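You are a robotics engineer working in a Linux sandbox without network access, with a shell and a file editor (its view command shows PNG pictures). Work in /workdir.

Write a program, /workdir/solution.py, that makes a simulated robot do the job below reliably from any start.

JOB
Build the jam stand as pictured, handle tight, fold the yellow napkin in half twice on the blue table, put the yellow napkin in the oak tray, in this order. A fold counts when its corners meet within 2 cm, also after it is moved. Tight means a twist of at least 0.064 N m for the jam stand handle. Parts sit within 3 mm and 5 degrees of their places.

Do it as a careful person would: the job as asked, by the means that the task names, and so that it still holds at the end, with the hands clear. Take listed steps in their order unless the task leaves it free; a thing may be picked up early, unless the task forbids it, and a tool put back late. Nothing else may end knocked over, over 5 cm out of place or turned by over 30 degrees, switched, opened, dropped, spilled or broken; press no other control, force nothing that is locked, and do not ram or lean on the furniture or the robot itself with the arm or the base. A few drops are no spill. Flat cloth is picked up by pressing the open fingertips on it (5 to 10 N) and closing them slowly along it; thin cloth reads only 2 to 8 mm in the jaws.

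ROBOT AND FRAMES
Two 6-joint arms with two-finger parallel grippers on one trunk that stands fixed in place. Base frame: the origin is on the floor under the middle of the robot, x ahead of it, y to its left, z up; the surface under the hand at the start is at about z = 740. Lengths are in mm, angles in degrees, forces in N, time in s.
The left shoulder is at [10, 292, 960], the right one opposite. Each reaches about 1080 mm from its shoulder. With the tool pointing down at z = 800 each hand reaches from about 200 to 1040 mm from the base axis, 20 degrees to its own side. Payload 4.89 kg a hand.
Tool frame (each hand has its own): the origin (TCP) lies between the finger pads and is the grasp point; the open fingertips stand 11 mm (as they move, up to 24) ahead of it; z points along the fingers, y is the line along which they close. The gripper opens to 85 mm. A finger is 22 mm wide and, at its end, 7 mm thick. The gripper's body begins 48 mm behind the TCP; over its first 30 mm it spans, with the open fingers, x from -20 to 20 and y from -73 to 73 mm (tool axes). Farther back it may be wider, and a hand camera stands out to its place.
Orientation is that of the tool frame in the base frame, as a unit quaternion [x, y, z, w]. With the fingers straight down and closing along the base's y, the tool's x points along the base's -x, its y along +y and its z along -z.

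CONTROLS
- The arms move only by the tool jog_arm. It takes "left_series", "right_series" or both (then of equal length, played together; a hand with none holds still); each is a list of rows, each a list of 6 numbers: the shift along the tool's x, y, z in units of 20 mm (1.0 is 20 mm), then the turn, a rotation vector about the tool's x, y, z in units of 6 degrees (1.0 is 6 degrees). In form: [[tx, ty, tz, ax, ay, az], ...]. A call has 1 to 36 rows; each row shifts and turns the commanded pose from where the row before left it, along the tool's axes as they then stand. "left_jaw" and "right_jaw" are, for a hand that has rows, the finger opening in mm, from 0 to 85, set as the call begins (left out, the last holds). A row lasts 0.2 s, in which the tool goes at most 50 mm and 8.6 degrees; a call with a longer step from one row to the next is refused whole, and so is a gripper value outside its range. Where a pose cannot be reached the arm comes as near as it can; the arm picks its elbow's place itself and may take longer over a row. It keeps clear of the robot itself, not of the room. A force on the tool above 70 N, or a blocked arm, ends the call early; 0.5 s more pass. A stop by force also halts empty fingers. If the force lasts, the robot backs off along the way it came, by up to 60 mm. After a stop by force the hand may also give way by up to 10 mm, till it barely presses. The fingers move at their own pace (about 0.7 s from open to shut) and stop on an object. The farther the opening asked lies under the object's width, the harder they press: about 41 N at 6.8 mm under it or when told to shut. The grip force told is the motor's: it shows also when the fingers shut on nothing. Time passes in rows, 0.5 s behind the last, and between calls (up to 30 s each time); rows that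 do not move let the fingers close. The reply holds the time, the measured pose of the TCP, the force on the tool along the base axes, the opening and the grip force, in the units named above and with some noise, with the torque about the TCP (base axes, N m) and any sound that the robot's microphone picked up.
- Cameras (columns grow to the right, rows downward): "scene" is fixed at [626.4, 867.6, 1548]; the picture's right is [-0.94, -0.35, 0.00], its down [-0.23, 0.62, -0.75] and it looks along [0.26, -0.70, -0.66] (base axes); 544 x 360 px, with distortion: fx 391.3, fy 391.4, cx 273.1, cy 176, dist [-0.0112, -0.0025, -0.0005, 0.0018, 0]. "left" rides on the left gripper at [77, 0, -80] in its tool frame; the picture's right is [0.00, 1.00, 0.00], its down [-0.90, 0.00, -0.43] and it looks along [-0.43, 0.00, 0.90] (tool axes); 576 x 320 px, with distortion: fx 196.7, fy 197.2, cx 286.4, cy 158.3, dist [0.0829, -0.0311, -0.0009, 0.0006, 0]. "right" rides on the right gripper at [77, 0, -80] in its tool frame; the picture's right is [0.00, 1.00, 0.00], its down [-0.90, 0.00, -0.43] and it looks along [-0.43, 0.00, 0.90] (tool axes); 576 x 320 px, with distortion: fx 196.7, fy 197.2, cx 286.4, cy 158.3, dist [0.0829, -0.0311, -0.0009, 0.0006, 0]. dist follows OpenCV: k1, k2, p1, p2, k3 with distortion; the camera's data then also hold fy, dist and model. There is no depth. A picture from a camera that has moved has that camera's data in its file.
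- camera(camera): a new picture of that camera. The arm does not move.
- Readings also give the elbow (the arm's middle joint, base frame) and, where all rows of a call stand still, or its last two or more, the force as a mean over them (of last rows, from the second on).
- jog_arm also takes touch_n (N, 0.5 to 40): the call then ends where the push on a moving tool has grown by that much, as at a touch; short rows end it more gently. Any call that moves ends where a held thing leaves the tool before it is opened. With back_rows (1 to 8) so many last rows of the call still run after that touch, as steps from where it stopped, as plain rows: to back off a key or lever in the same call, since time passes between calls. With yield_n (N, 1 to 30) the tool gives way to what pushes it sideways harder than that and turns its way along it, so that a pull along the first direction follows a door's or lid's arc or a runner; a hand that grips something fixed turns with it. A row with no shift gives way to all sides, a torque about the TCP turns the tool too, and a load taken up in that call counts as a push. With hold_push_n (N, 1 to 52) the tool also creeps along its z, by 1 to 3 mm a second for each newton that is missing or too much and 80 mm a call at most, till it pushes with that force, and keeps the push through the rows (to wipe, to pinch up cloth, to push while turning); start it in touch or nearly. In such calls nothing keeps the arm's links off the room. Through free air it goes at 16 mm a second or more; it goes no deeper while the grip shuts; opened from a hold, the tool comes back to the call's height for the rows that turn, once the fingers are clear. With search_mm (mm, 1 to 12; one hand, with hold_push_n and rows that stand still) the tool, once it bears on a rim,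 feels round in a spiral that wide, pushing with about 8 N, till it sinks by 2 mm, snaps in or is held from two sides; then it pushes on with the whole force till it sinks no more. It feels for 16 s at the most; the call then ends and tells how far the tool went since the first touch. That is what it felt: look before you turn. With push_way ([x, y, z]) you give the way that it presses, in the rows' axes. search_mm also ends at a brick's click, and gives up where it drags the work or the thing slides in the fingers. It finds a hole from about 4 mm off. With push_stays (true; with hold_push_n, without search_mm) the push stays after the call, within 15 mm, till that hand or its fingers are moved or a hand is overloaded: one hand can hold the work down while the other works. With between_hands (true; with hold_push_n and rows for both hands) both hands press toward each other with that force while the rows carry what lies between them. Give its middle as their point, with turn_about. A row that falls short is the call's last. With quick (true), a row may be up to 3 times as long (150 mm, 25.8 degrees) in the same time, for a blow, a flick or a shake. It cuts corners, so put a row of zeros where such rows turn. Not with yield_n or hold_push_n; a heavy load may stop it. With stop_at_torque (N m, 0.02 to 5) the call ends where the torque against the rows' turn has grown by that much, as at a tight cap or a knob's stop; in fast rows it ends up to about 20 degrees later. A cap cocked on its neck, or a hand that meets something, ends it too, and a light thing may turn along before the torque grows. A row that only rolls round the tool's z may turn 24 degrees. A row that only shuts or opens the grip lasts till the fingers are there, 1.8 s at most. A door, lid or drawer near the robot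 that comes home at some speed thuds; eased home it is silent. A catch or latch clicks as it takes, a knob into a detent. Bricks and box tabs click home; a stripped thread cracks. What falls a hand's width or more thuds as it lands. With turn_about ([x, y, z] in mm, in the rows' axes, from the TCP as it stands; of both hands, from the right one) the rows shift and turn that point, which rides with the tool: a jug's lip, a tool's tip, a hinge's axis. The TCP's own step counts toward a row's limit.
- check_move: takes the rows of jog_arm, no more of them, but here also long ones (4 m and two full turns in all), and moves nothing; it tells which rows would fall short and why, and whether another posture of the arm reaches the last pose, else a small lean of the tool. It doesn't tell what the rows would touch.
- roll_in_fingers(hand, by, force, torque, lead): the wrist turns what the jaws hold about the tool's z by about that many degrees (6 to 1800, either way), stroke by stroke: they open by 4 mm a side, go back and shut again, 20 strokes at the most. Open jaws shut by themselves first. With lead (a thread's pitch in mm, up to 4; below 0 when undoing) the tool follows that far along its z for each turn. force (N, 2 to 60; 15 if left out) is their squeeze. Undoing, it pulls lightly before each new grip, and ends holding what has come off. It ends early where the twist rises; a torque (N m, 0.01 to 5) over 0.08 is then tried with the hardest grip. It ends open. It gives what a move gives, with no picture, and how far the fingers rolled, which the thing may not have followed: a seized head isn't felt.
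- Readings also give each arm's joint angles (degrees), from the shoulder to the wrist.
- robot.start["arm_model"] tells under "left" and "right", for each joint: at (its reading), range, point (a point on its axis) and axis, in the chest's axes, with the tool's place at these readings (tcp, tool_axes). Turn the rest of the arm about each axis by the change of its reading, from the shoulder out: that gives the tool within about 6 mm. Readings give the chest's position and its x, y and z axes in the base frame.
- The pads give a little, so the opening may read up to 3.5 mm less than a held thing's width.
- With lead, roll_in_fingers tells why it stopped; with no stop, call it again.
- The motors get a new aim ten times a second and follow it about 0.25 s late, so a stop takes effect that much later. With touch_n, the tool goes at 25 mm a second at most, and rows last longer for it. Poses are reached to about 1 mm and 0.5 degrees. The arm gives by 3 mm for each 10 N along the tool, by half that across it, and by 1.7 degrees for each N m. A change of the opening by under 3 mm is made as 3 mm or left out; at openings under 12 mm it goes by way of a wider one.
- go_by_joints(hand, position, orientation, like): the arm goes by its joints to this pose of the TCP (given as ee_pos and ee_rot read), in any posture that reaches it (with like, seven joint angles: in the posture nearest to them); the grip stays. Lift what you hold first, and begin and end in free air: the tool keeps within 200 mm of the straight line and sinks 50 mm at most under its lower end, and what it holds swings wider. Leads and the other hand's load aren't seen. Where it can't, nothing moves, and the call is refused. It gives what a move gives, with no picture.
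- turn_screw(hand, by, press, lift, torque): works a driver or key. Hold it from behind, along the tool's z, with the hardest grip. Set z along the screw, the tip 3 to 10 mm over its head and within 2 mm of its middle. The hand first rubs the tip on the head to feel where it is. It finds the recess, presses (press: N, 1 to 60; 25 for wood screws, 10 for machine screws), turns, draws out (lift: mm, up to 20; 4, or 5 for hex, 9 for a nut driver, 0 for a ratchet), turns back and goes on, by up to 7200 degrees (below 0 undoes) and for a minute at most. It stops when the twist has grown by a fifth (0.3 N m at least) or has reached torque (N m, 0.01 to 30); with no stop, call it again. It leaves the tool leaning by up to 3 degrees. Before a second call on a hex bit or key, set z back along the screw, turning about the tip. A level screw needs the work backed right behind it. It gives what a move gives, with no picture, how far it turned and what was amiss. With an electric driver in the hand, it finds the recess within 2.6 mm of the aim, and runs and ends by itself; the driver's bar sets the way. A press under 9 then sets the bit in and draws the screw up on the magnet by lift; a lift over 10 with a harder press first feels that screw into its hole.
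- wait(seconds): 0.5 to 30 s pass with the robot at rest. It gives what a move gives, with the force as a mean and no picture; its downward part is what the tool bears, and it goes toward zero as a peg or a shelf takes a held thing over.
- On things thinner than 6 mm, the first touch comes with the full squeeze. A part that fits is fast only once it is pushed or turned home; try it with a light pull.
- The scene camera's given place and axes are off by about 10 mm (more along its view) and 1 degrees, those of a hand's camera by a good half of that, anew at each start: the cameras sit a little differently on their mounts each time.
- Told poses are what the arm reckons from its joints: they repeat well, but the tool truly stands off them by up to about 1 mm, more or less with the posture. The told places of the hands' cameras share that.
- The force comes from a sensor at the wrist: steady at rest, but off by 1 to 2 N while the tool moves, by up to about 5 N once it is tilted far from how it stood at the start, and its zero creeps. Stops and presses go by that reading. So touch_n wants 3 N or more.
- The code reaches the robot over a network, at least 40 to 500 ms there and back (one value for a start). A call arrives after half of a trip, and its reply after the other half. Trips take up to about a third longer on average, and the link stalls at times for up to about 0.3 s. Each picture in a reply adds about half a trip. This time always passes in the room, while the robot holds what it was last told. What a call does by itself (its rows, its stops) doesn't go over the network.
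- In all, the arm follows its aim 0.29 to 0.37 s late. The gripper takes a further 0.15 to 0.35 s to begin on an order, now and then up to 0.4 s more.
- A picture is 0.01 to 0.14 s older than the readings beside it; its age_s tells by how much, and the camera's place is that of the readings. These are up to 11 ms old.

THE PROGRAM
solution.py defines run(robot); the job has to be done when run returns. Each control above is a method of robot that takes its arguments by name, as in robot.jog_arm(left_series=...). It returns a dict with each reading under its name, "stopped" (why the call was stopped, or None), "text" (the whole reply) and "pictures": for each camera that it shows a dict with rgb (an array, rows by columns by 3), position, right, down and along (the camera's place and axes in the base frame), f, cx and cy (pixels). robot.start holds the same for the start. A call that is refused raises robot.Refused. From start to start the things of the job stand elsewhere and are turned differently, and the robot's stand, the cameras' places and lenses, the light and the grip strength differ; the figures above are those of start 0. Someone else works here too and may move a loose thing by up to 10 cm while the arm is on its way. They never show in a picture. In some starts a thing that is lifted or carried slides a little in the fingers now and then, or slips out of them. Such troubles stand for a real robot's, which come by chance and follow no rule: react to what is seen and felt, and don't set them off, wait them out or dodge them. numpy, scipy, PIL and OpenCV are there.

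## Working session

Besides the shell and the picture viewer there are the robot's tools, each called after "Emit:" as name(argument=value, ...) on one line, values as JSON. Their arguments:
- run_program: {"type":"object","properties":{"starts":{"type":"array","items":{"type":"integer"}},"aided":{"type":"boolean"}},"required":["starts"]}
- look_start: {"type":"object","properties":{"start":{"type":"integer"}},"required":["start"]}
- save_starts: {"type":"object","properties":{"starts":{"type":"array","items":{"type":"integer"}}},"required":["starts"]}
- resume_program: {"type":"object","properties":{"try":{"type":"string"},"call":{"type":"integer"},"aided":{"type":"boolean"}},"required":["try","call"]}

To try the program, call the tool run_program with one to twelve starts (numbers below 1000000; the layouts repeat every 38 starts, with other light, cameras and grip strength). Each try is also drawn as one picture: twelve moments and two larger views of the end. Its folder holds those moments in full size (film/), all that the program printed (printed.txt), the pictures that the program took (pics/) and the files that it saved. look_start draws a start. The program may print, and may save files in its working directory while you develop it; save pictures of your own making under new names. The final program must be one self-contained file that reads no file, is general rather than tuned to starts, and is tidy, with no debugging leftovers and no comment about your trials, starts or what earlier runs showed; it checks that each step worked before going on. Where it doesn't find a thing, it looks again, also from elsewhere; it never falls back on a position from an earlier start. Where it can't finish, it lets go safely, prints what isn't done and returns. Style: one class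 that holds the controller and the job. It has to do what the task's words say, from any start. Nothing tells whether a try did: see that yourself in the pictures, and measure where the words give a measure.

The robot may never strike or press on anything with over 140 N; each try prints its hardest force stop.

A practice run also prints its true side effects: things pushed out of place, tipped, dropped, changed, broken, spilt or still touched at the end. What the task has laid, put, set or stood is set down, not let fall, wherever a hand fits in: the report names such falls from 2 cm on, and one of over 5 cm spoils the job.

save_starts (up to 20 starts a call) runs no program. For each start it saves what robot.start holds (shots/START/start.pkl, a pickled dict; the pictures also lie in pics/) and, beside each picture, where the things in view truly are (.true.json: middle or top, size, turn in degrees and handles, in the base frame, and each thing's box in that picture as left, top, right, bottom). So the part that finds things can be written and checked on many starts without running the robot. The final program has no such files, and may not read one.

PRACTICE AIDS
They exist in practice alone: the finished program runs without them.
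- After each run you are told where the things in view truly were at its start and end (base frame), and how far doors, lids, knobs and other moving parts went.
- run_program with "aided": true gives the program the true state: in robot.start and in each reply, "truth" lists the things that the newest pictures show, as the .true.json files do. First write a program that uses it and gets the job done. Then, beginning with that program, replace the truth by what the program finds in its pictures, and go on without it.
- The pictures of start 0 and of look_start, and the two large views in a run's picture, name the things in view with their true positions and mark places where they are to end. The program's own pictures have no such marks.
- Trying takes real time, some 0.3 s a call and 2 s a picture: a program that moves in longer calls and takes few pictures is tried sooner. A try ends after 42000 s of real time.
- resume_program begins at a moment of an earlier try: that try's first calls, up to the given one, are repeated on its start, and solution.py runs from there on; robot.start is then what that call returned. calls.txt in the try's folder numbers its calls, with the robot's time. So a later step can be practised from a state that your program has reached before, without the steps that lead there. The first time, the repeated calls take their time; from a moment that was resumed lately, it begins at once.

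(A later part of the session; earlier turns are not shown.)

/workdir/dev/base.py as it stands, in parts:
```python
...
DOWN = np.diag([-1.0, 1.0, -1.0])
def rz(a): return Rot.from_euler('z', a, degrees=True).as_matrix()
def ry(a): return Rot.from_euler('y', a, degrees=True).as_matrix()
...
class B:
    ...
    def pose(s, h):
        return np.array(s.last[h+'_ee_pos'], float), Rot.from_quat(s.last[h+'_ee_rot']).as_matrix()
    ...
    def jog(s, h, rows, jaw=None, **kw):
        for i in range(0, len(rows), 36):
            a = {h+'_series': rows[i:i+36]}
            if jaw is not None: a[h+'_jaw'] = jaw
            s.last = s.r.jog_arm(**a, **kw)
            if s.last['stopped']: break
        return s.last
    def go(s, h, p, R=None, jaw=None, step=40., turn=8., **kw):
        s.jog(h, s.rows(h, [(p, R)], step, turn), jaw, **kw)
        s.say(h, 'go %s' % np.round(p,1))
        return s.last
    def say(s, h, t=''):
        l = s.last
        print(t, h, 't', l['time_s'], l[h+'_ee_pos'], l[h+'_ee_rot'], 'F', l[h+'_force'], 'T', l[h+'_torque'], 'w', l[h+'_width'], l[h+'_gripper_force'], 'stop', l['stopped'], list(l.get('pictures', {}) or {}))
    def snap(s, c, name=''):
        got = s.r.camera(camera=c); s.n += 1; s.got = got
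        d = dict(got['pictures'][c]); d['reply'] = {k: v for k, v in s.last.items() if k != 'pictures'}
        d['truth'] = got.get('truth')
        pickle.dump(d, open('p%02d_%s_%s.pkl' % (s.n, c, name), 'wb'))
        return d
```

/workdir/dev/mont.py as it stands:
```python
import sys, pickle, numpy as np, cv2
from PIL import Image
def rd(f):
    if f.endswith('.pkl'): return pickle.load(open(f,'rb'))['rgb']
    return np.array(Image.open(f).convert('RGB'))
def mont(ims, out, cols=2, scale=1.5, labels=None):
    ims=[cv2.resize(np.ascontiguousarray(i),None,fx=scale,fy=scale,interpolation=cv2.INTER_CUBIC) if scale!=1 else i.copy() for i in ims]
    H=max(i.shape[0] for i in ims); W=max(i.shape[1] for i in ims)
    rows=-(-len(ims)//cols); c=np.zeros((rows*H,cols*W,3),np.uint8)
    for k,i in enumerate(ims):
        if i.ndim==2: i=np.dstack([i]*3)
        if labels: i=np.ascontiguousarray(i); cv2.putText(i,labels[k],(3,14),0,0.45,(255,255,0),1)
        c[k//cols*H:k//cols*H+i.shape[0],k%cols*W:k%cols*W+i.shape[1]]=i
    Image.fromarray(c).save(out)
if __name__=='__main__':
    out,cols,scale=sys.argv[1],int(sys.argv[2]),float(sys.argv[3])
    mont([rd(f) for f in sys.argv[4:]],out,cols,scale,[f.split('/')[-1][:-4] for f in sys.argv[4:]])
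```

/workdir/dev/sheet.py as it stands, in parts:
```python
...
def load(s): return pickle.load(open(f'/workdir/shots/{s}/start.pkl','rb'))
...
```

View /workdir/view/a.png

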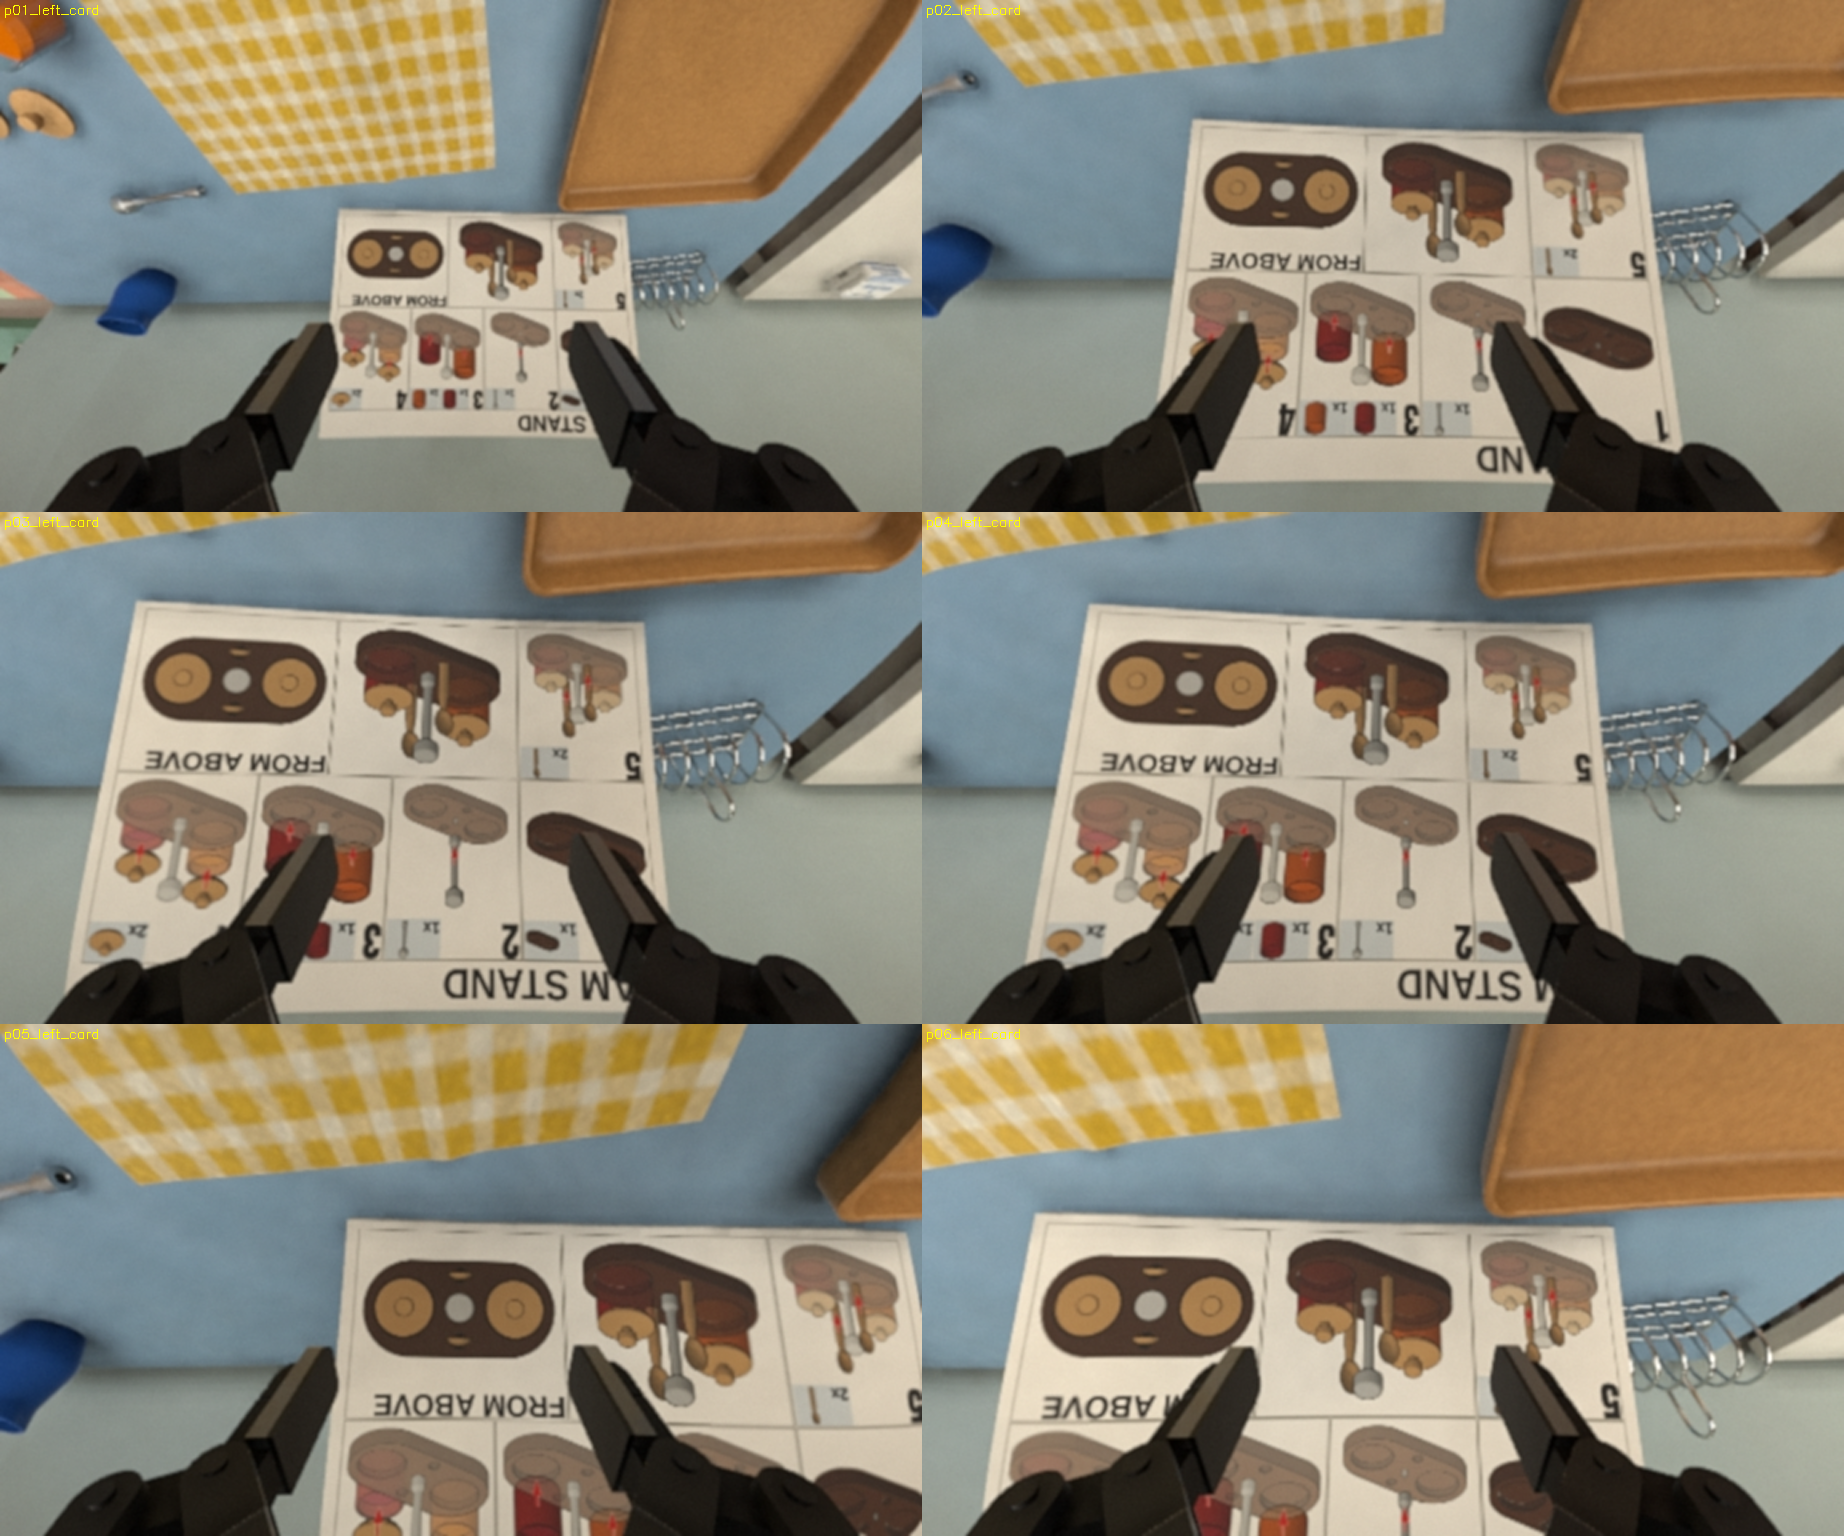

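```bash
cd /workdir && python3 dev/mont.py view/a.png 2 1.5 runs/004_start0/p0[89]*.pkl runs/004_start0/p1*.pkl; python3 - <<'E'
import pickle,cv2,numpy as np
from PIL import Image
im=pickle.load(open('/workdir/runs/004_start0/p06_left_card.pkl','rb'))['rgb'][::-1,::-1][50:210,130:510]
im2=pickle.load(open('/workdir/runs/004_start0/p03_left_card.pkl','rb'))['rgb'][::-1,::-1][20:180,160:540]
Image.fromarray(cv2.resize(np.vstack([im2,im]),None,fx=3.5,fy=3.5,interpolation=cv2.INTER_CUBIC)).save('/workdir/view/b.png')
E
```

```text
(no output)
```

View /workdir/view/a.png

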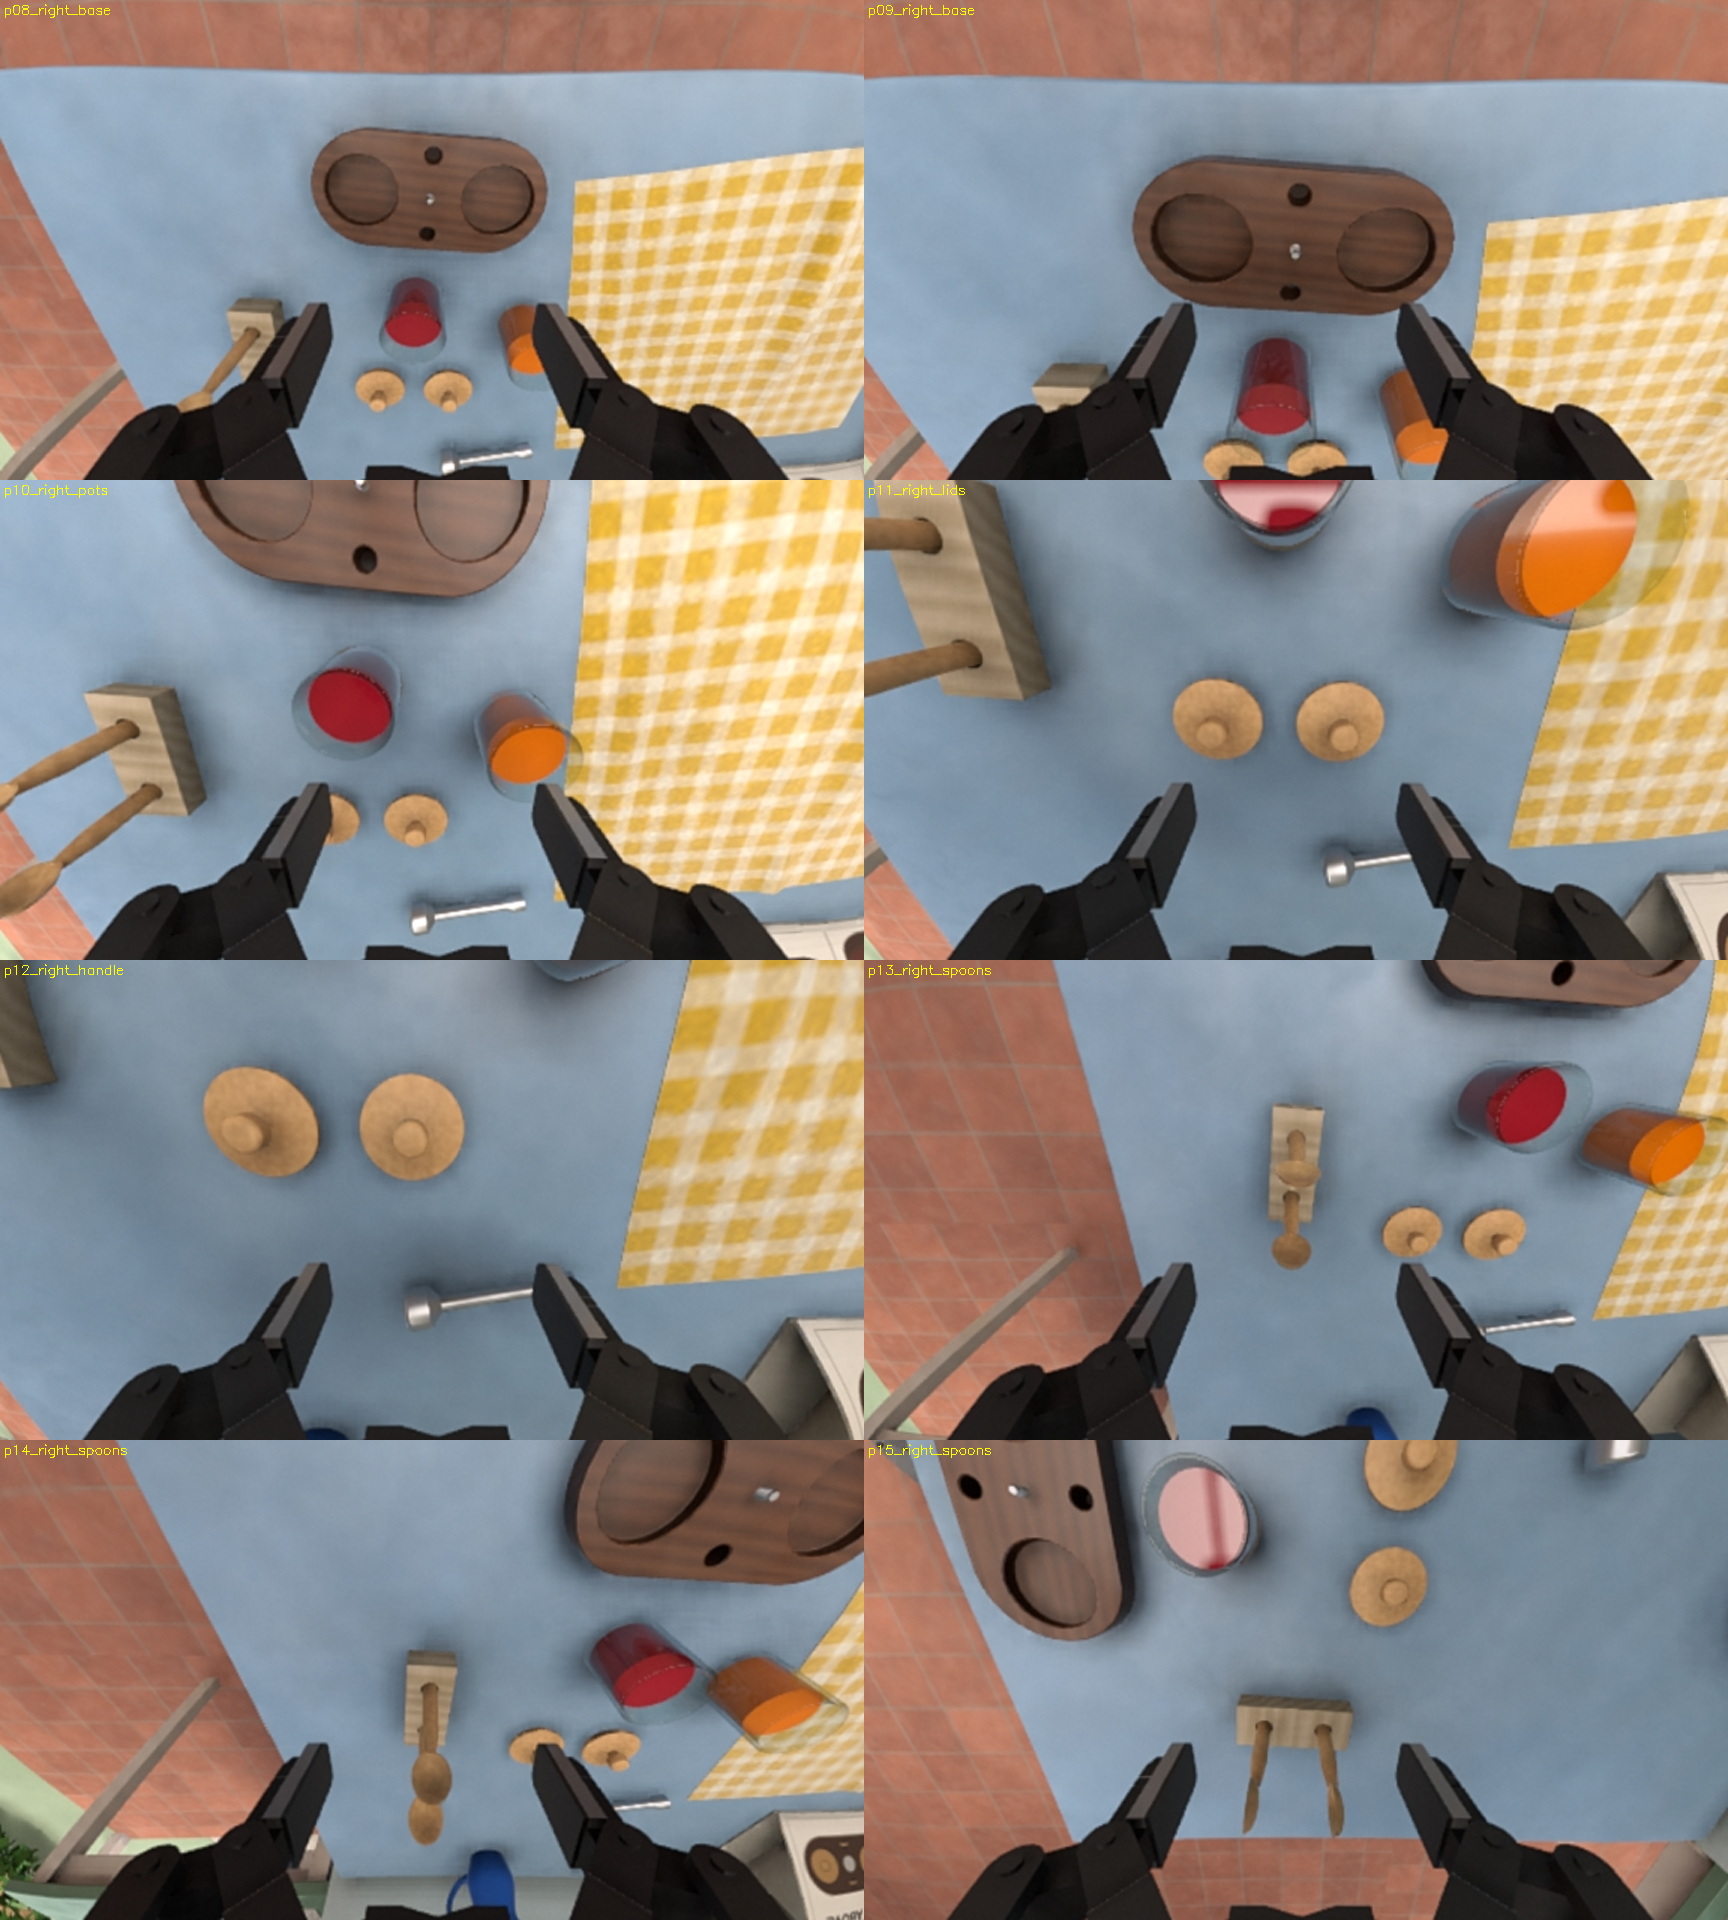

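View /workdir/view/b.png

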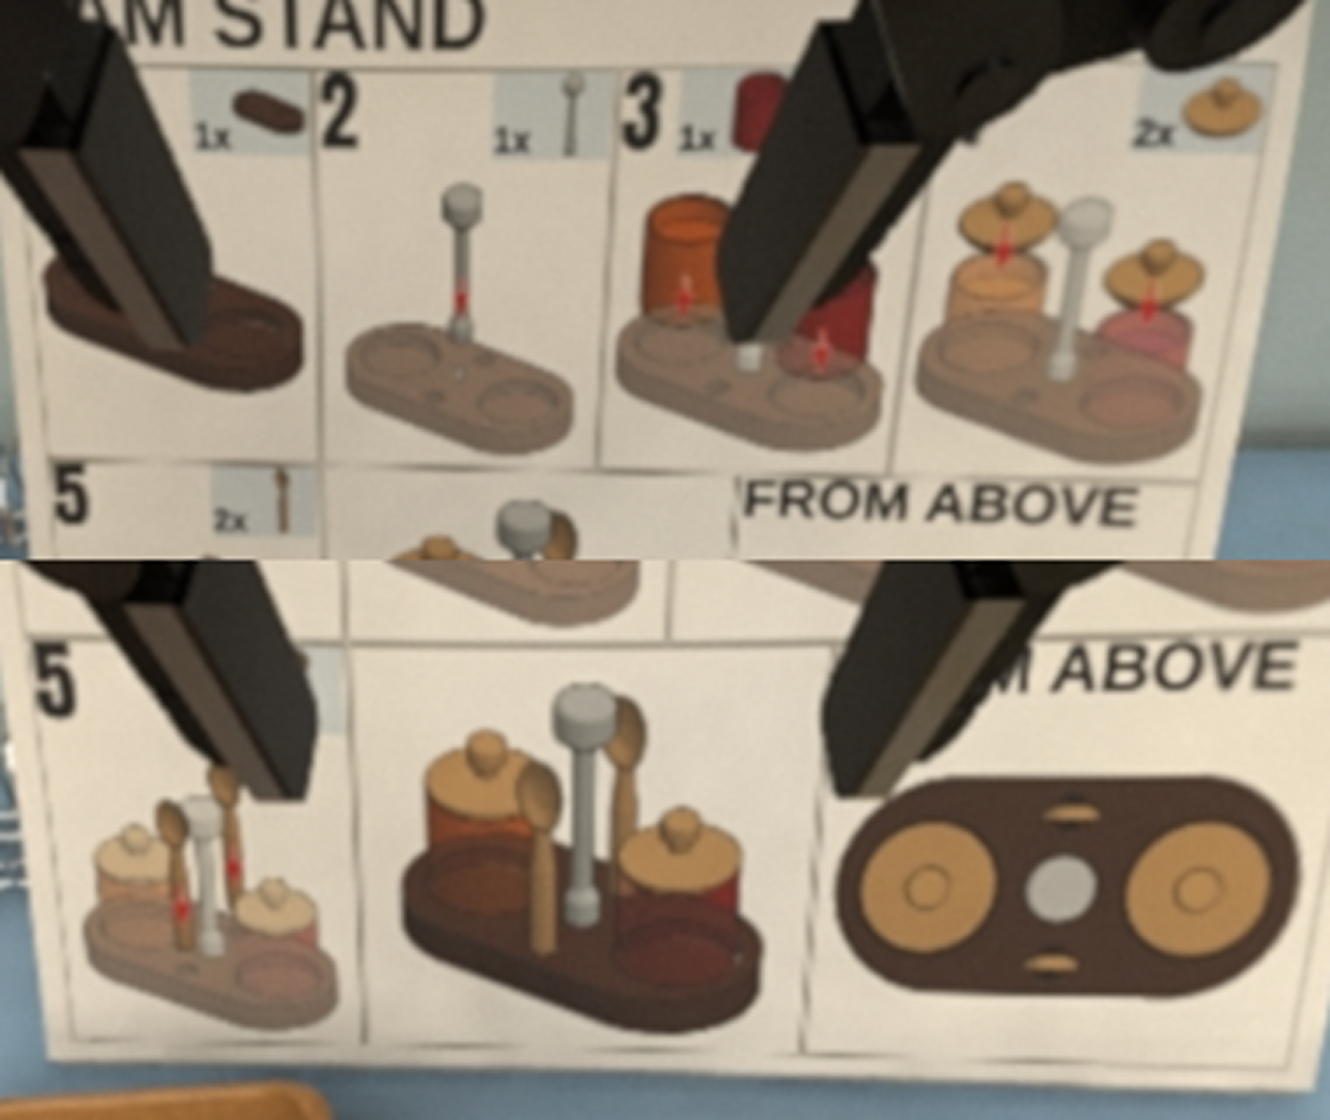

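```bash
cd /workdir && cat > dev/kin.py <<'E'
import numpy as np
from scipy.spatial.transform import Rotation as Rot
def rodr(a, t):
    K = np.array([[0,-a[2],a[1]],[a[2],0,-a[0]],[-a[1],a[0],0]]); return np.eye(3)+np.sin(t)*K+(1-np.cos(t))*K@K
class Arm:
    def __init__(s, start, h):
        m = start['arm_model'][h]; k=[0,1,3,4,5,6]
        c = np.array(start['chest position']); A=np.array(start['chest axes']).T
        s.q0=np.array(m['at'])[k]; s.lim=np.array(m['range'])[k]
        s.pt=np.array(m['point'])[k]@A.T+c; s.ax=np.array(m['axis'])[k]@A.T; s.ax/=np.linalg.norm(s.ax,axis=1)[:,None]
        s.tcp=A@np.array(m['tcp'])+c; s.R=A@np.array(m['tool_axes']).T
    def fk(s,q):
        R=np.eye(3); t=np.zeros(3); P=[];A=[]
        for i in range(6):
            P.append(R@s.pt[i]+t); A.append(R@s.ax[i])
            r=rodr(s.ax[i],np.radians(q[i]-s.q0[i])); t=t+R@(s.pt[i]-r@s.pt[i]); R=R@r
        return R@s.tcp+t,R@s.R,np.array(P),np.array(A)
    def ik(s,p,R,q=None,it=40):
        q=(s.q0 if q is None else q).copy()
        for _ in range(it):
            x,Q,P,A=s.fk(q); e=np.r_[(p-x)/200,Rot.from_matrix(R@Q.T).as_rotvec()]
            if np.abs(e).max()<1e-3: return q,True
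            J=np.vstack([np.cross(A,x-P).T/200,A.T]); d=J.T@np.linalg.solve(J@J.T+1e-3*np.eye(6),e)
            q+=np.degrees(d*min(1,0.4/np.abs(d).max())); q[2]=max(q[2],2)
        return q,False
E
python3 - <<'E'
import sys,json; sys.path.insert(0,'/workdir/dev')
from kin import *; from base import *; from sheet import load
d=load(0); a=Arm(d,'right'); l=Arm(d,'left')
print(a.fk(np.array([-8.3,45.9,62.5,108.3,89.9,81.7]))[:2])
print(l.fk(np.array([9.5,35.2,66.4,126.1,94.2,8.5]))[:2])
def stretch(p,R):
    z=R[:,2]; W=p-242*z; d=W[:2]-np.array([60,-420.]); r=np.hypot(*d)
    ang=np.arctan2(d[1],d[0])-np.arcsin(-(-133.3-0)/r*0+ (133.3-133.3*0)/r*0+ OFF/r)
    u=np.array([np.cos(ang),np.sin(ang),0]); n=np.array([-u[1],u[0],0])
    a5=np.cross(z,n); a5/=np.linalg.norm(a5)
    w=W-100*a5-np.array([60,-420,960.]); return np.hypot(w@u,w[2])
x,Q,P,A=a.fk(a.q0); print(P, (P[5]-P[0])@A[1]); OFF=(P[5]-P[0])@A[1]
print(stretch(x,Q), np.linalg.norm((P[3]-P[1])-((P[3]-P[1])@A[1])*A[1]))
for s in range(38):
    T=[t for c in ['scene','right'] for t in json.load(open(f'/workdir/shots/{s}/pics/000_{c}.true.json'))['things'] if t['name']=='jam stand handle'][0]
    c=np.array(T['centre']); ya=np.radians(T['yaw']+90); ax=np.array([np.cos(ya),np.sin(ya),0]); lat=np.array([-ax[1],ax[0],0])
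    out=[]
    for thmax in (0,20,35,50):
      best=None
      for phi in range(0,60):
        for th in np.linspace(-thmax,thmax,5):
            y=lat*np.cos(np.radians(phi))+np.array([0,0,np.sin(np.radians(phi))]); z0=lat*np.sin(np.radians(phi))-np.array([0,0,np.cos(np.radians(phi))])
            z=z0*np.cos(np.radians(th))+ax*np.sin(np.radians(th)); R=np.c_[np.cross(y,z),y,z]
            if stretch(c-18*z,R)<812: best=(phi,float(th));break
        if best: break
      out.append(best)
    print(s,c,T['yaw'],out)
E
```

```text
(array([ 847.84973362, -399.05019253,  889.7748372 ]), array([[ 9.22884327e-07,  1.00000055e+00, -1.62011527e-03],
       [ 9.99999480e-01, -4.14181903e-07,  1.86956553e-03],
       [ 1.86830392e-03, -1.62109768e-03, -9.99999540e-01]]))
(array([ 849.57684359,  170.02246183, 1050.40208666]), array([[-9.07469080e-01,  5.37679597e-04,  4.20118591e-01],
       [ 2.41793449e-03,  9.99989609e-01,  3.94281748e-03],
       [-4.20112227e-01,  4.59382430e-03, -9.07460849e-01]]))
[[  59.9 -419.9  960.1]
 [  88.2 -284.8  960.1]
 [  85.9 -418.2 1384.4]
 [ 464.7 -497.7 1322.3]
 [ 490.8 -373.4 1322.3]
 [ 588.5 -394.1 1222.2]] 133.82203289365881
548.635559444632 548.7247184023583
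0 [1033. -222.  751.] -166.0 [(17, 0.0), (17, 0.0), (17, 0.0), (17, 0.0)]
1 [1040. -272.  751.] -144.0 [(19, 0.0), (10, 20.0), (6, 35.0), (5, 50.0)]
2 [1080. -227.  751.] -142.0 [(35, 0.0), (25, 20.0), (24, 35.0), (24, 25.0)]
3 [1019. -276.  751.] 164.0 [(13, 0.0), (4, -20.0), (0, -35.0), (0, -50.0)]
4 [ 955. -234.  751.] -169.0 [(0, 0.0), (0, -20.0), (0, -17.5), (0, -25.0)]
5 [1002. -214.  751.] -139.0 [(12, 0.0), (2, 20.0), (0, 35.0), (0, 25.0)]
6 [ 978. -275.  751.] -163.0 [(3, 0.0), (1, 10.0), (0, 35.0), (0, 25.0)]
7 [1006. -234.  751.] 177.0 [(11, 0.0), (7, -20.0), (5, -35.0), (6, -50.0)]
8 [ 963. -209.  751.] 178.0 [(2, 0.0), (0, -20.0), (0, -35.0), (0, -50.0)]
9 [ 999. -230.  751.] 164.0 [(10, 0.0), (0, -20.0), (0, -35.0), (0, -50.0)]
10 [ 980. -304.  751.] 172.0 [(2, 0.0), (0, -20.0), (0, -35.0), (0, -50.0)]
11 [ 952. -220.  751.] -175.0 [(0, 0.0), (0, -20.0), (0, -35.0), (0, -50.0)]
12 [1005. -213.  751.] -174.0 [(11, 0.0), (10, -20.0), (10, -17.5), (10, -25.0)]
13 [1024. -253.  751.] 174.0 [(14, 0.0), (10, -20.0), (8, -35.0), (9, -50.0)]
14 [1070. -228.  751.] -163.0 [(27, 0.0), (27, 0.0), (27, 0.0), (27, 0.0)]
15 [1001. -247.  751.] -144.0 [(10, 0.0), (1, 20.0), (0, 35.0), (0, 25.0)]
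16 [1022. -272.  751.] -165.0 [(13, 0.0), (12, 10.0), (12, 17.5), (13, 0.0)]
17 [1007. -294.  751.] 160.0 [(9, 0.0), (0, -20.0), (0, -35.0), (0, -50.0)]
18 [1001. -264.  751.] -170.0 [(8, 0.0), (8, -10.0), (8, 0.0), (8, 0.0)]
19 [1000. -255.  751.] -169.0 [(8, 0.0), (8, 0.0), (8, 0.0), (8, 0.0)]
20 [ 999. -288.  751.] 161.0 [(7, 0.0), (0, -20.0), (0, -35.0), (0, -50.0)]
21 [ 999. -300.  751.] -152.0 [(7, 0.0), (0, 20.0), (0, 35.0), (0, 25.0)]
22 [1013. -258.  751.] -157.0 [(11, 0.0), (8, 20.0), (7, 35.0), (7, 25.0)]
23 [1011. -234.  751.] -173.0 [(12, 0.0), (11, -20.0), (11, -17.5), (12, -25.0)]
24 [1067. -205.  751.] 175.0 [(30, 0.0), (24, -20.0), (24, -35.0), (24, -25.0)]
25 [1042. -276.  751.] 175.0 [(18, 0.0), (14, -20.0), (14, -35.0), (14, -25.0)]
26 [ 986. -272.  751.] -167.0 [(4, 0.0), (4, 0.0), (4, 0.0), (4, 0.0)]
27 [ 979. -317.  751.] -148.0 [(2, 0.0), (0, 10.0), (0, 17.5), (0, 25.0)]
28 [1017. -272.  751.] -171.0 [(11, 0.0), (11, 0.0), (11, 0.0), (11, 0.0)]
29 [1039. -230.  751.] 161.0 [(22, 0.0), (10, -20.0), (4, -35.0), (0, -50.0)]
30 [1028. -241.  751.] -151.0 [(16, 0.0), (11, 20.0), (10, 35.0), (10, 25.0)]
31 [1032. -249.  751.] 152.0 [(21, 0.0), (5, -20.0), (0, -35.0), (0, -50.0)]
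32 [ 967. -279.  751.] -154.0 [(0, 0.0), (0, 0.0), (0, 0.0), (0, 0.0)]
33 [1044. -214.  751.] -159.0 [(21, 0.0), (20, 10.0), (20, 17.5), (21, 0.0)]
34 [1027. -271.  751.] -166.0 [(14, 0.0), (13, 10.0), (14, 0.0), (14, 0.0)]
35 [ 963. -286.  751.] -157.0 [(0, 0.0), (0, 0.0), (0, 0.0), (0, 0.0)]
36 [1023. -217.  751.] -159.0 [(15, 0.0), (14, 10.0), (14, 17.5), (14, 25.0)]
37 [ 989. -311.  751.] 168.0 [(4, 0.0), (0, -20.0), (0, -35.0), (0, -50.0)]
```

```bash
cd /workdir && cat >> dev/base.py <<'E'
    def nap(s):
        for t in s.got.get('truth') or []:
            if t['name'] == 'yellow napkin': print('NAP', t['own_corners'], t['top_z'], t['lies_open']); return np.array(t['own_corners'])
    def still(s, h, n=3, jaw=None, **kw):
        s.jog(h, [[0.]*6]*n, jaw, **kw); s.say(h, 'still'); return s.last
E
cat > dev/e2.py <<'E'
def run(robot):
    import time
    b = B(robot); h = 'left'
    R = rz(7) @ DOWN
    A = np.array([637., 177, 741]); ex = rz(7)[:,0]; ey = rz(7)[:,1]
    b.go('right', [560, -60, 900], rz(70)@ry(-20)@DOWN)
    p = A + 12*ex - 32*ey
    b.go(h, p + [0,0,60], R, jaw=40)
    b.still(h); b.still(h)
    for k in range(3):
        b.jog(h, [[0,0,0.05,0,0,0]]); b.say(h, '1mm')
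    b.snap(h, 'above')
    b.go(h, p + [0,0,10], R, step=3, touch_n=4); print(b.last['text'][:400])
    b.still(h)
    b.snap(h, 'touch'); b.nap()
    b.still(h, 4, hold_push_n=7); print(b.last['text'][:400])
    b.still(h, 8, jaw=0, hold_push_n=7); print(b.last['text'][:400])
    b.snap(h, 'shut'); b.nap(); b.snap('right', 'shut')
    q, _ = b.pose(h)
    b.go(h, q + [0,0,30], R, step=10)
    b.snap(h, 'up'); b.nap(); b.snap('right', 'up')
    b.go(h, q + [60,0,80], R, step=10)
    b.snap(h, 'up'); b.nap(); b.snap('right', 'up')
    b.go(h, q + [140,0,60], R, step=10)
    b.go(h, q + [200,0,8], R, step=10)
    b.snap(h, 'down'); b.nap(); b.snap('right', 'down')
    b.still(h, 4, jaw=40)
    b.go(h, q + [200,0,80], R, step=10)
    b.snap(h, 'off'); b.nap(); b.snap('right', 'off')
E
cat dev/base.py dev/e2.py > solution.py
```

```text
(no output)
```

Emit:
run_program(starts=[0], aided=true)

```text
start 0: the program ran to its end; ended at 42 s after 29 calls; force stops 0; side effects: none; picture: runs/005_start0/film.png
truly, at the start (base frame, mm): jam stand base middle [686.0, -294.0, 755.0], turned -94.0 degrees; marmalade pot middle [827.0, -198.0, 770.0], turned -97.0 degrees; jam pot lid middle [920.0, -272.0, 754.0], turned -82.0 degrees; raspberry jam pot middle [796.0, -308.0, 770.0], turned -99.0 degrees; jam pot lid middle [918.0, -349.0, 754.0], turned -91.0 degrees; jam spoon middle [822.0, -463.0, 804.0], turned -94.0 degrees; jam spoon middle [874.0, -467.0, 804.0], turned -94.0 degrees; jam stand handle middle [1033.0, -222.0, 751.0], turned -166.0 degrees; yellow napkin middle [835.0, 25.0, 741.0], its own corners [[637.0, 177.0, 741.0], [679.0, -172.0, 741.0], [1034.0, -129.0, 741.0], [991.0, 221.0, 741.0]], 99% lying open; blue table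 top [960.0, 20.0, 740.0], turned -90.0 degrees; napkin tray top [903.0, 428.0, 745.0], turned -87.0 degrees; spoon block middle [848.0, -465.0, 751.0], turned -94.0 degrees
truly, at the end (base frame, mm): jam stand base middle [686.0, -294.0, 755.0], turned -94.0 degrees; marmalade pot middle [827.0, -198.0, 770.0], turned -97.0 degrees; jam pot lid middle [920.0, -272.0, 754.0], turned -82.0 degrees; jam spoon middle [822.0, -463.0, 804.0], turned -94.0 degrees; jam spoon middle [874.0, -467.0, 804.0], turned -94.0 degrees; jam stand handle middle [1033.0, -222.0, 751.0], turned -166.0 degrees; yellow napkin middle [862.0, 37.0, 743.0], its own corners [[847.0, 179.0, 743.0], [679.0, -87.0, 741.0], [1025.0, -130.0, 741.0], [988.0, 227.0, 741.0]], 72% lying open; blue table top [960.0, 20.0, 740.0], turned -90.0 degrees; napkin tray top [903.0, 428.0, 745.0], turned -87.0 degrees; oak tray middle [903.0, 428.0, 757.0], turned -87.0 degrees; leaflet middle [1162.0, 207.0, 873.0], turned -92.0 degrees
 146.5, 763.7] [-0.064, 0.998, 0.0, 0.001] F [-1.7, 0.9, 7.2] T [-0.02, -0.02, 0.03] w 39.9 0.5 stop None []
time_s: 18.1
left_ee_pos: [652.7, 146.5, 763.7]
left_ee_rot: [-0.064, 0.998, 0.0, 0.001]
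left_force: [-1.7, 0.9, 7.2]
left_mean force: [-1.37, 0.71, 6.13]
left_torque: [-0.02, -0.02, 0.03]
left_width: 39.9
left_gripper_force: 0.5
left_joint angles: [12.9, 39.2, 0.0, 97.3, 136.6, 90.1, 20.3]
left_elbow: [319.9, 353.0, 1289.0]
right_ee_pos: [559.5, -59.7, 900.4]
right_ee_rot: [-0.566, 0.806, 0.099, 
still left t 25.4 [653.2, 146.3, 765.3] [-0.065, 0.998, -0.002, -0.001] F [-2.2, 0.7, 9.1] T [0.08, -0.02, 0.01] w 2.1 10.1 stop None []
time_s: 25.4
left_ee_pos: [653.2, 146.3, 765.3]
left_ee_rot: [-0.065, 0.998, -0.002, -0.001]
left_force: [-2.2, 0.7, 9.1]
left_mean force: [-0.4, 1.17, 7.2]
left_torque: [0.08, -0.02, 0.01]
left_width: 2.1
left_gripper_force: 10.1
left_joint angles: [12.8, 39.1, 0.0, 97.1, 136.1, 89.8, 20.2]
left_elbow: [320.1, 354.1, 1290.0]
right_ee_pos: [559.4, -59.7, 900.4]
right_ee_rot: [-0.566, 0.806, 0.099,
NAP [[640.0, 158.0, 740.0], [670.0, -163.0, 741.0], [1026.0, -130.0, 741.0], [989.0, 225.0, 741.0]] 755.0 0.97
go [653.2 146.3 795.3] left t 27.3 [652.9, 146.3, 792.4] [-0.059, 0.998, 0.001, -0.002] F [0.2, 0.1, -0.1] T [-0.01, 0.03, 0.0] w 2.1 9.4 stop None []
NAP [[640.0, 152.0, 754.0], [670.0, -163.0, 741.0], [1026.0, -130.0, 741.0], [985.0, 227.0, 741.0]] 782.0 0.97
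go [713.2 146.3 845.3] left t 30.5 [712.5, 146.5, 844.5] [-0.059, 0.998, 0.004, 0.002] F [-0.1, -0.2, -0.5] T [0.02, -0.01, -0.01] w 2.1 10.1 stop None []
NAP [[700.0, 152.0, 807.0], [667.0, -142.0, 741.0], [1025.0, -130.0, 741.0], [987.0, 227.0, 741.0]] 834.0 0.88
go [793.2 146.3 825.3] left t 33.7 [793.0, 146.9, 824.8] [-0.064, 0.998, -0.004, 0.001] F [-0.2, 0.1, 0.0] T [0.0, -0.05, 0.01] w 2.1 9.6 stop None []
go [853.2 146.3 773.3] left t 36.1 [853.3, 146.1, 774.2] [-0.059, 0.998, 0.001, -0.002] F [-0.3, 0.3, 1.7] T [-0.04, -0.09, 0.01] w 2.1 9.8 stop None []
NAP [[840.0, 156.0, 742.0], [680.0, -87.0, 741.0], [1025.0, -130.0, 741.0], [988.0, 227.0, 741.0]] 774.0 0.72
still left t 38.9 [853.2, 146.2, 774.1] [-0.059, 0.998, 0.001, -0.001] F [-0.7, 0.0, 0.7] T [-0.02, -0.08, 0.01] w 39.9 0.1 stop None []
go [853.2 146.3 845.3] left t 41.3 [853.1, 146.0, 845.0] [-0.064, 0.998, 0.0, -0.001] F [-0.3, -0.1, -0.1] T [0.03, -0.05, 0.0] w 39.9 0.0 stop None []
NAP [[847.0, 179.0, 743.0], [679.0, -87.0, 741.0], [1025.0, -130.0, 741.0], [988.0, 227.0, 741.0]] 775.0 0.72
```

```bash
cd /workdir; d=$(ls -d runs/*/ | tail -1); grep -v '^left_\|^right_\|^chest\|^time' $d/printed.txt | cut -c1-220; python3 dev/mont.py view/a.png 3 1.1 $d/p*.pkl
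```

```text
go [560 -60 900] right t 2.8 [559.4, -59.1, 900.4] [-0.566, 0.805, 0.099, 0.144] F [-0.5, -0.8, 0.9] T [0.06, -0.06, 0.01] w 85.2 0.0 stop None []
go [652.8 146.7 801. ] left t 5.2 [652.2, 146.8, 801.3] [-0.059, 0.998, 0.0, 0.001] F [-0.5, -0.3, 0.6] T [0.05, -0.09, 0.03] w 39.9 0.0 stop None []
still left t 6.6 [652.1, 146.8, 801.5] [-0.059, 0.998, 0.0, 0.001] F [-0.7, -0.2, 0.2] T [0.03, -0.11, 0.02] w 39.9 0.2 stop None []
still left t 8.0 [652.1, 146.8, 801.5] [-0.059, 0.998, 0.0, 0.001] F [-0.4, -0.3, 0.2] T [0.04, -0.06, 0.03] w 39.9 0.1 stop None []
1mm left t 9.0 [651.9, 146.6, 800.5] [-0.059, 0.998, 0.0, 0.001] F [-0.3, -0.5, 0.4] T [0.07, -0.04, 0.0] w 39.9 0.2 stop None []
1mm left t 10.0 [652.0, 146.8, 799.1] [-0.059, 0.998, 0.0, 0.001] F [-0.2, 0.1, 0.2] T [-0.01, -0.02, 0.01] w 39.9 0.0 stop None []
1mm left t 11.1 [652.0, 146.7, 798.1] [-0.059, 0.998, 0.0, 0.001] F [-0.5, 0.0, 0.0] T [0.02, -0.06, 0.0] w 39.9 0.1 stop None []
go [652.8 146.7 751. ] left t 14.8 [652.6, 146.6, 763.8] [-0.064, 0.998, 0.0, 0.001] F [0.0, 0.4, 1.6] T [-0.03, 0.0, 0.02] w 39.9 0.3 stop stopped in row 14 (left hand): the force on the tool changed by as much as was a
ri
still left t 16.3 [652.5, 146.5, 763.9] [-0.064, 0.998, 0.0, 0.001] F [-0.2, 0.3, 0.9] T [-0.02, -0.04, 0.01] w 39.9 0.6 stop None []
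NAP [[637.0, 177.0, 740.0], [679.0, -172.0, 741.0], [1034.0, -129.0, 741.0], [991.0, 221.0, 741.0]] 751.0 0.99
still left t 18.1 [652.7, 146.5, 763.7] [-0.064, 0.998, 0.0, 0.001] F [-1.7, 0.9, 7.2] T [-0.02, -0.02, 0.03] w 39.9 0.5 stop None []
still left t 25.4 [653.2, 146.3, 765.3] [-0.065, 0.998, -0.002, -0.001] F [-2.2, 0.7, 9.1] T [0.08, -0.02, 0.01] w 2.1 10.1 stop None []
NAP [[640.0, 158.0, 740.0], [670.0, -163.0, 741.0], [1026.0, -130.0, 741.0], [989.0, 225.0, 741.0]] 755.0 0.97
go [653.2 146.3 795.3] left t 27.3 [652.9, 146.3, 792.4] [-0.059, 0.998, 0.001, -0.002] F [0.2, 0.1, -0.1] T [-0.01, 0.03, 0.0] w 2.1 9.4 stop None []
NAP [[640.0, 152.0, 754.0], [670.0, -163.0, 741.0], [1026.0, -130.0, 741.0], [985.0, 227.0, 741.0]] 782.0 0.97
go [713.2 146.3 845.3] left t 30.5 [712.5, 146.5, 844.5] [-0.059, 0.998, 0.004, 0.002] F [-0.1, -0.2, -0.5] T [0.02, -0.01, -0.01] w 2.1 10.1 stop None []
NAP [[700.0, 152.0, 807.0], [667.0, -142.0, 741.0], [1025.0, -130.0, 741.0], [987.0, 227.0, 741.0]] 834.0 0.88
go [793.2 146.3 825.3] left t 33.7 [793.0, 146.9, 824.8] [-0.064, 0.998, -0.004, 0.001] F [-0.2, 0.1, 0.0] T [0.0, -0.05, 0.01] w 2.1 9.6 stop None []
go [853.2 146.3 773.3] left t 36.1 [853.3, 146.1, 774.2] [-0.059, 0.998, 0.001, -0.002] F [-0.3, 0.3, 1.7] T [-0.04, -0.09, 0.01] w 2.1 9.8 stop None []
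NAP [[840.0, 156.0, 742.0], [680.0, -87.0, 741.0], [1025.0, -130.0, 741.0], [988.0, 227.0, 741.0]] 774.0 0.72
still left t 38.9 [853.2, 146.2, 774.1] [-0.059, 0.998, 0.001, -0.001] F [-0.7, 0.0, 0.7] T [-0.02, -0.08, 0.01] w 39.9 0.1 stop None []
go [853.2 146.3 845.3] left t 41.3 [853.1, 146.0, 845.0] [-0.064, 0.998, 0.0, -0.001] F [-0.3, -0.1, -0.1] T [0.03, -0.05, 0.0] w 39.9 0.0 stop None []
NAP [[847.0, 179.0, 743.0], [679.0, -87.0, 741.0], [1025.0, -130.0, 741.0], [988.0, 227.0, 741.0]] 775.0 0.72
```

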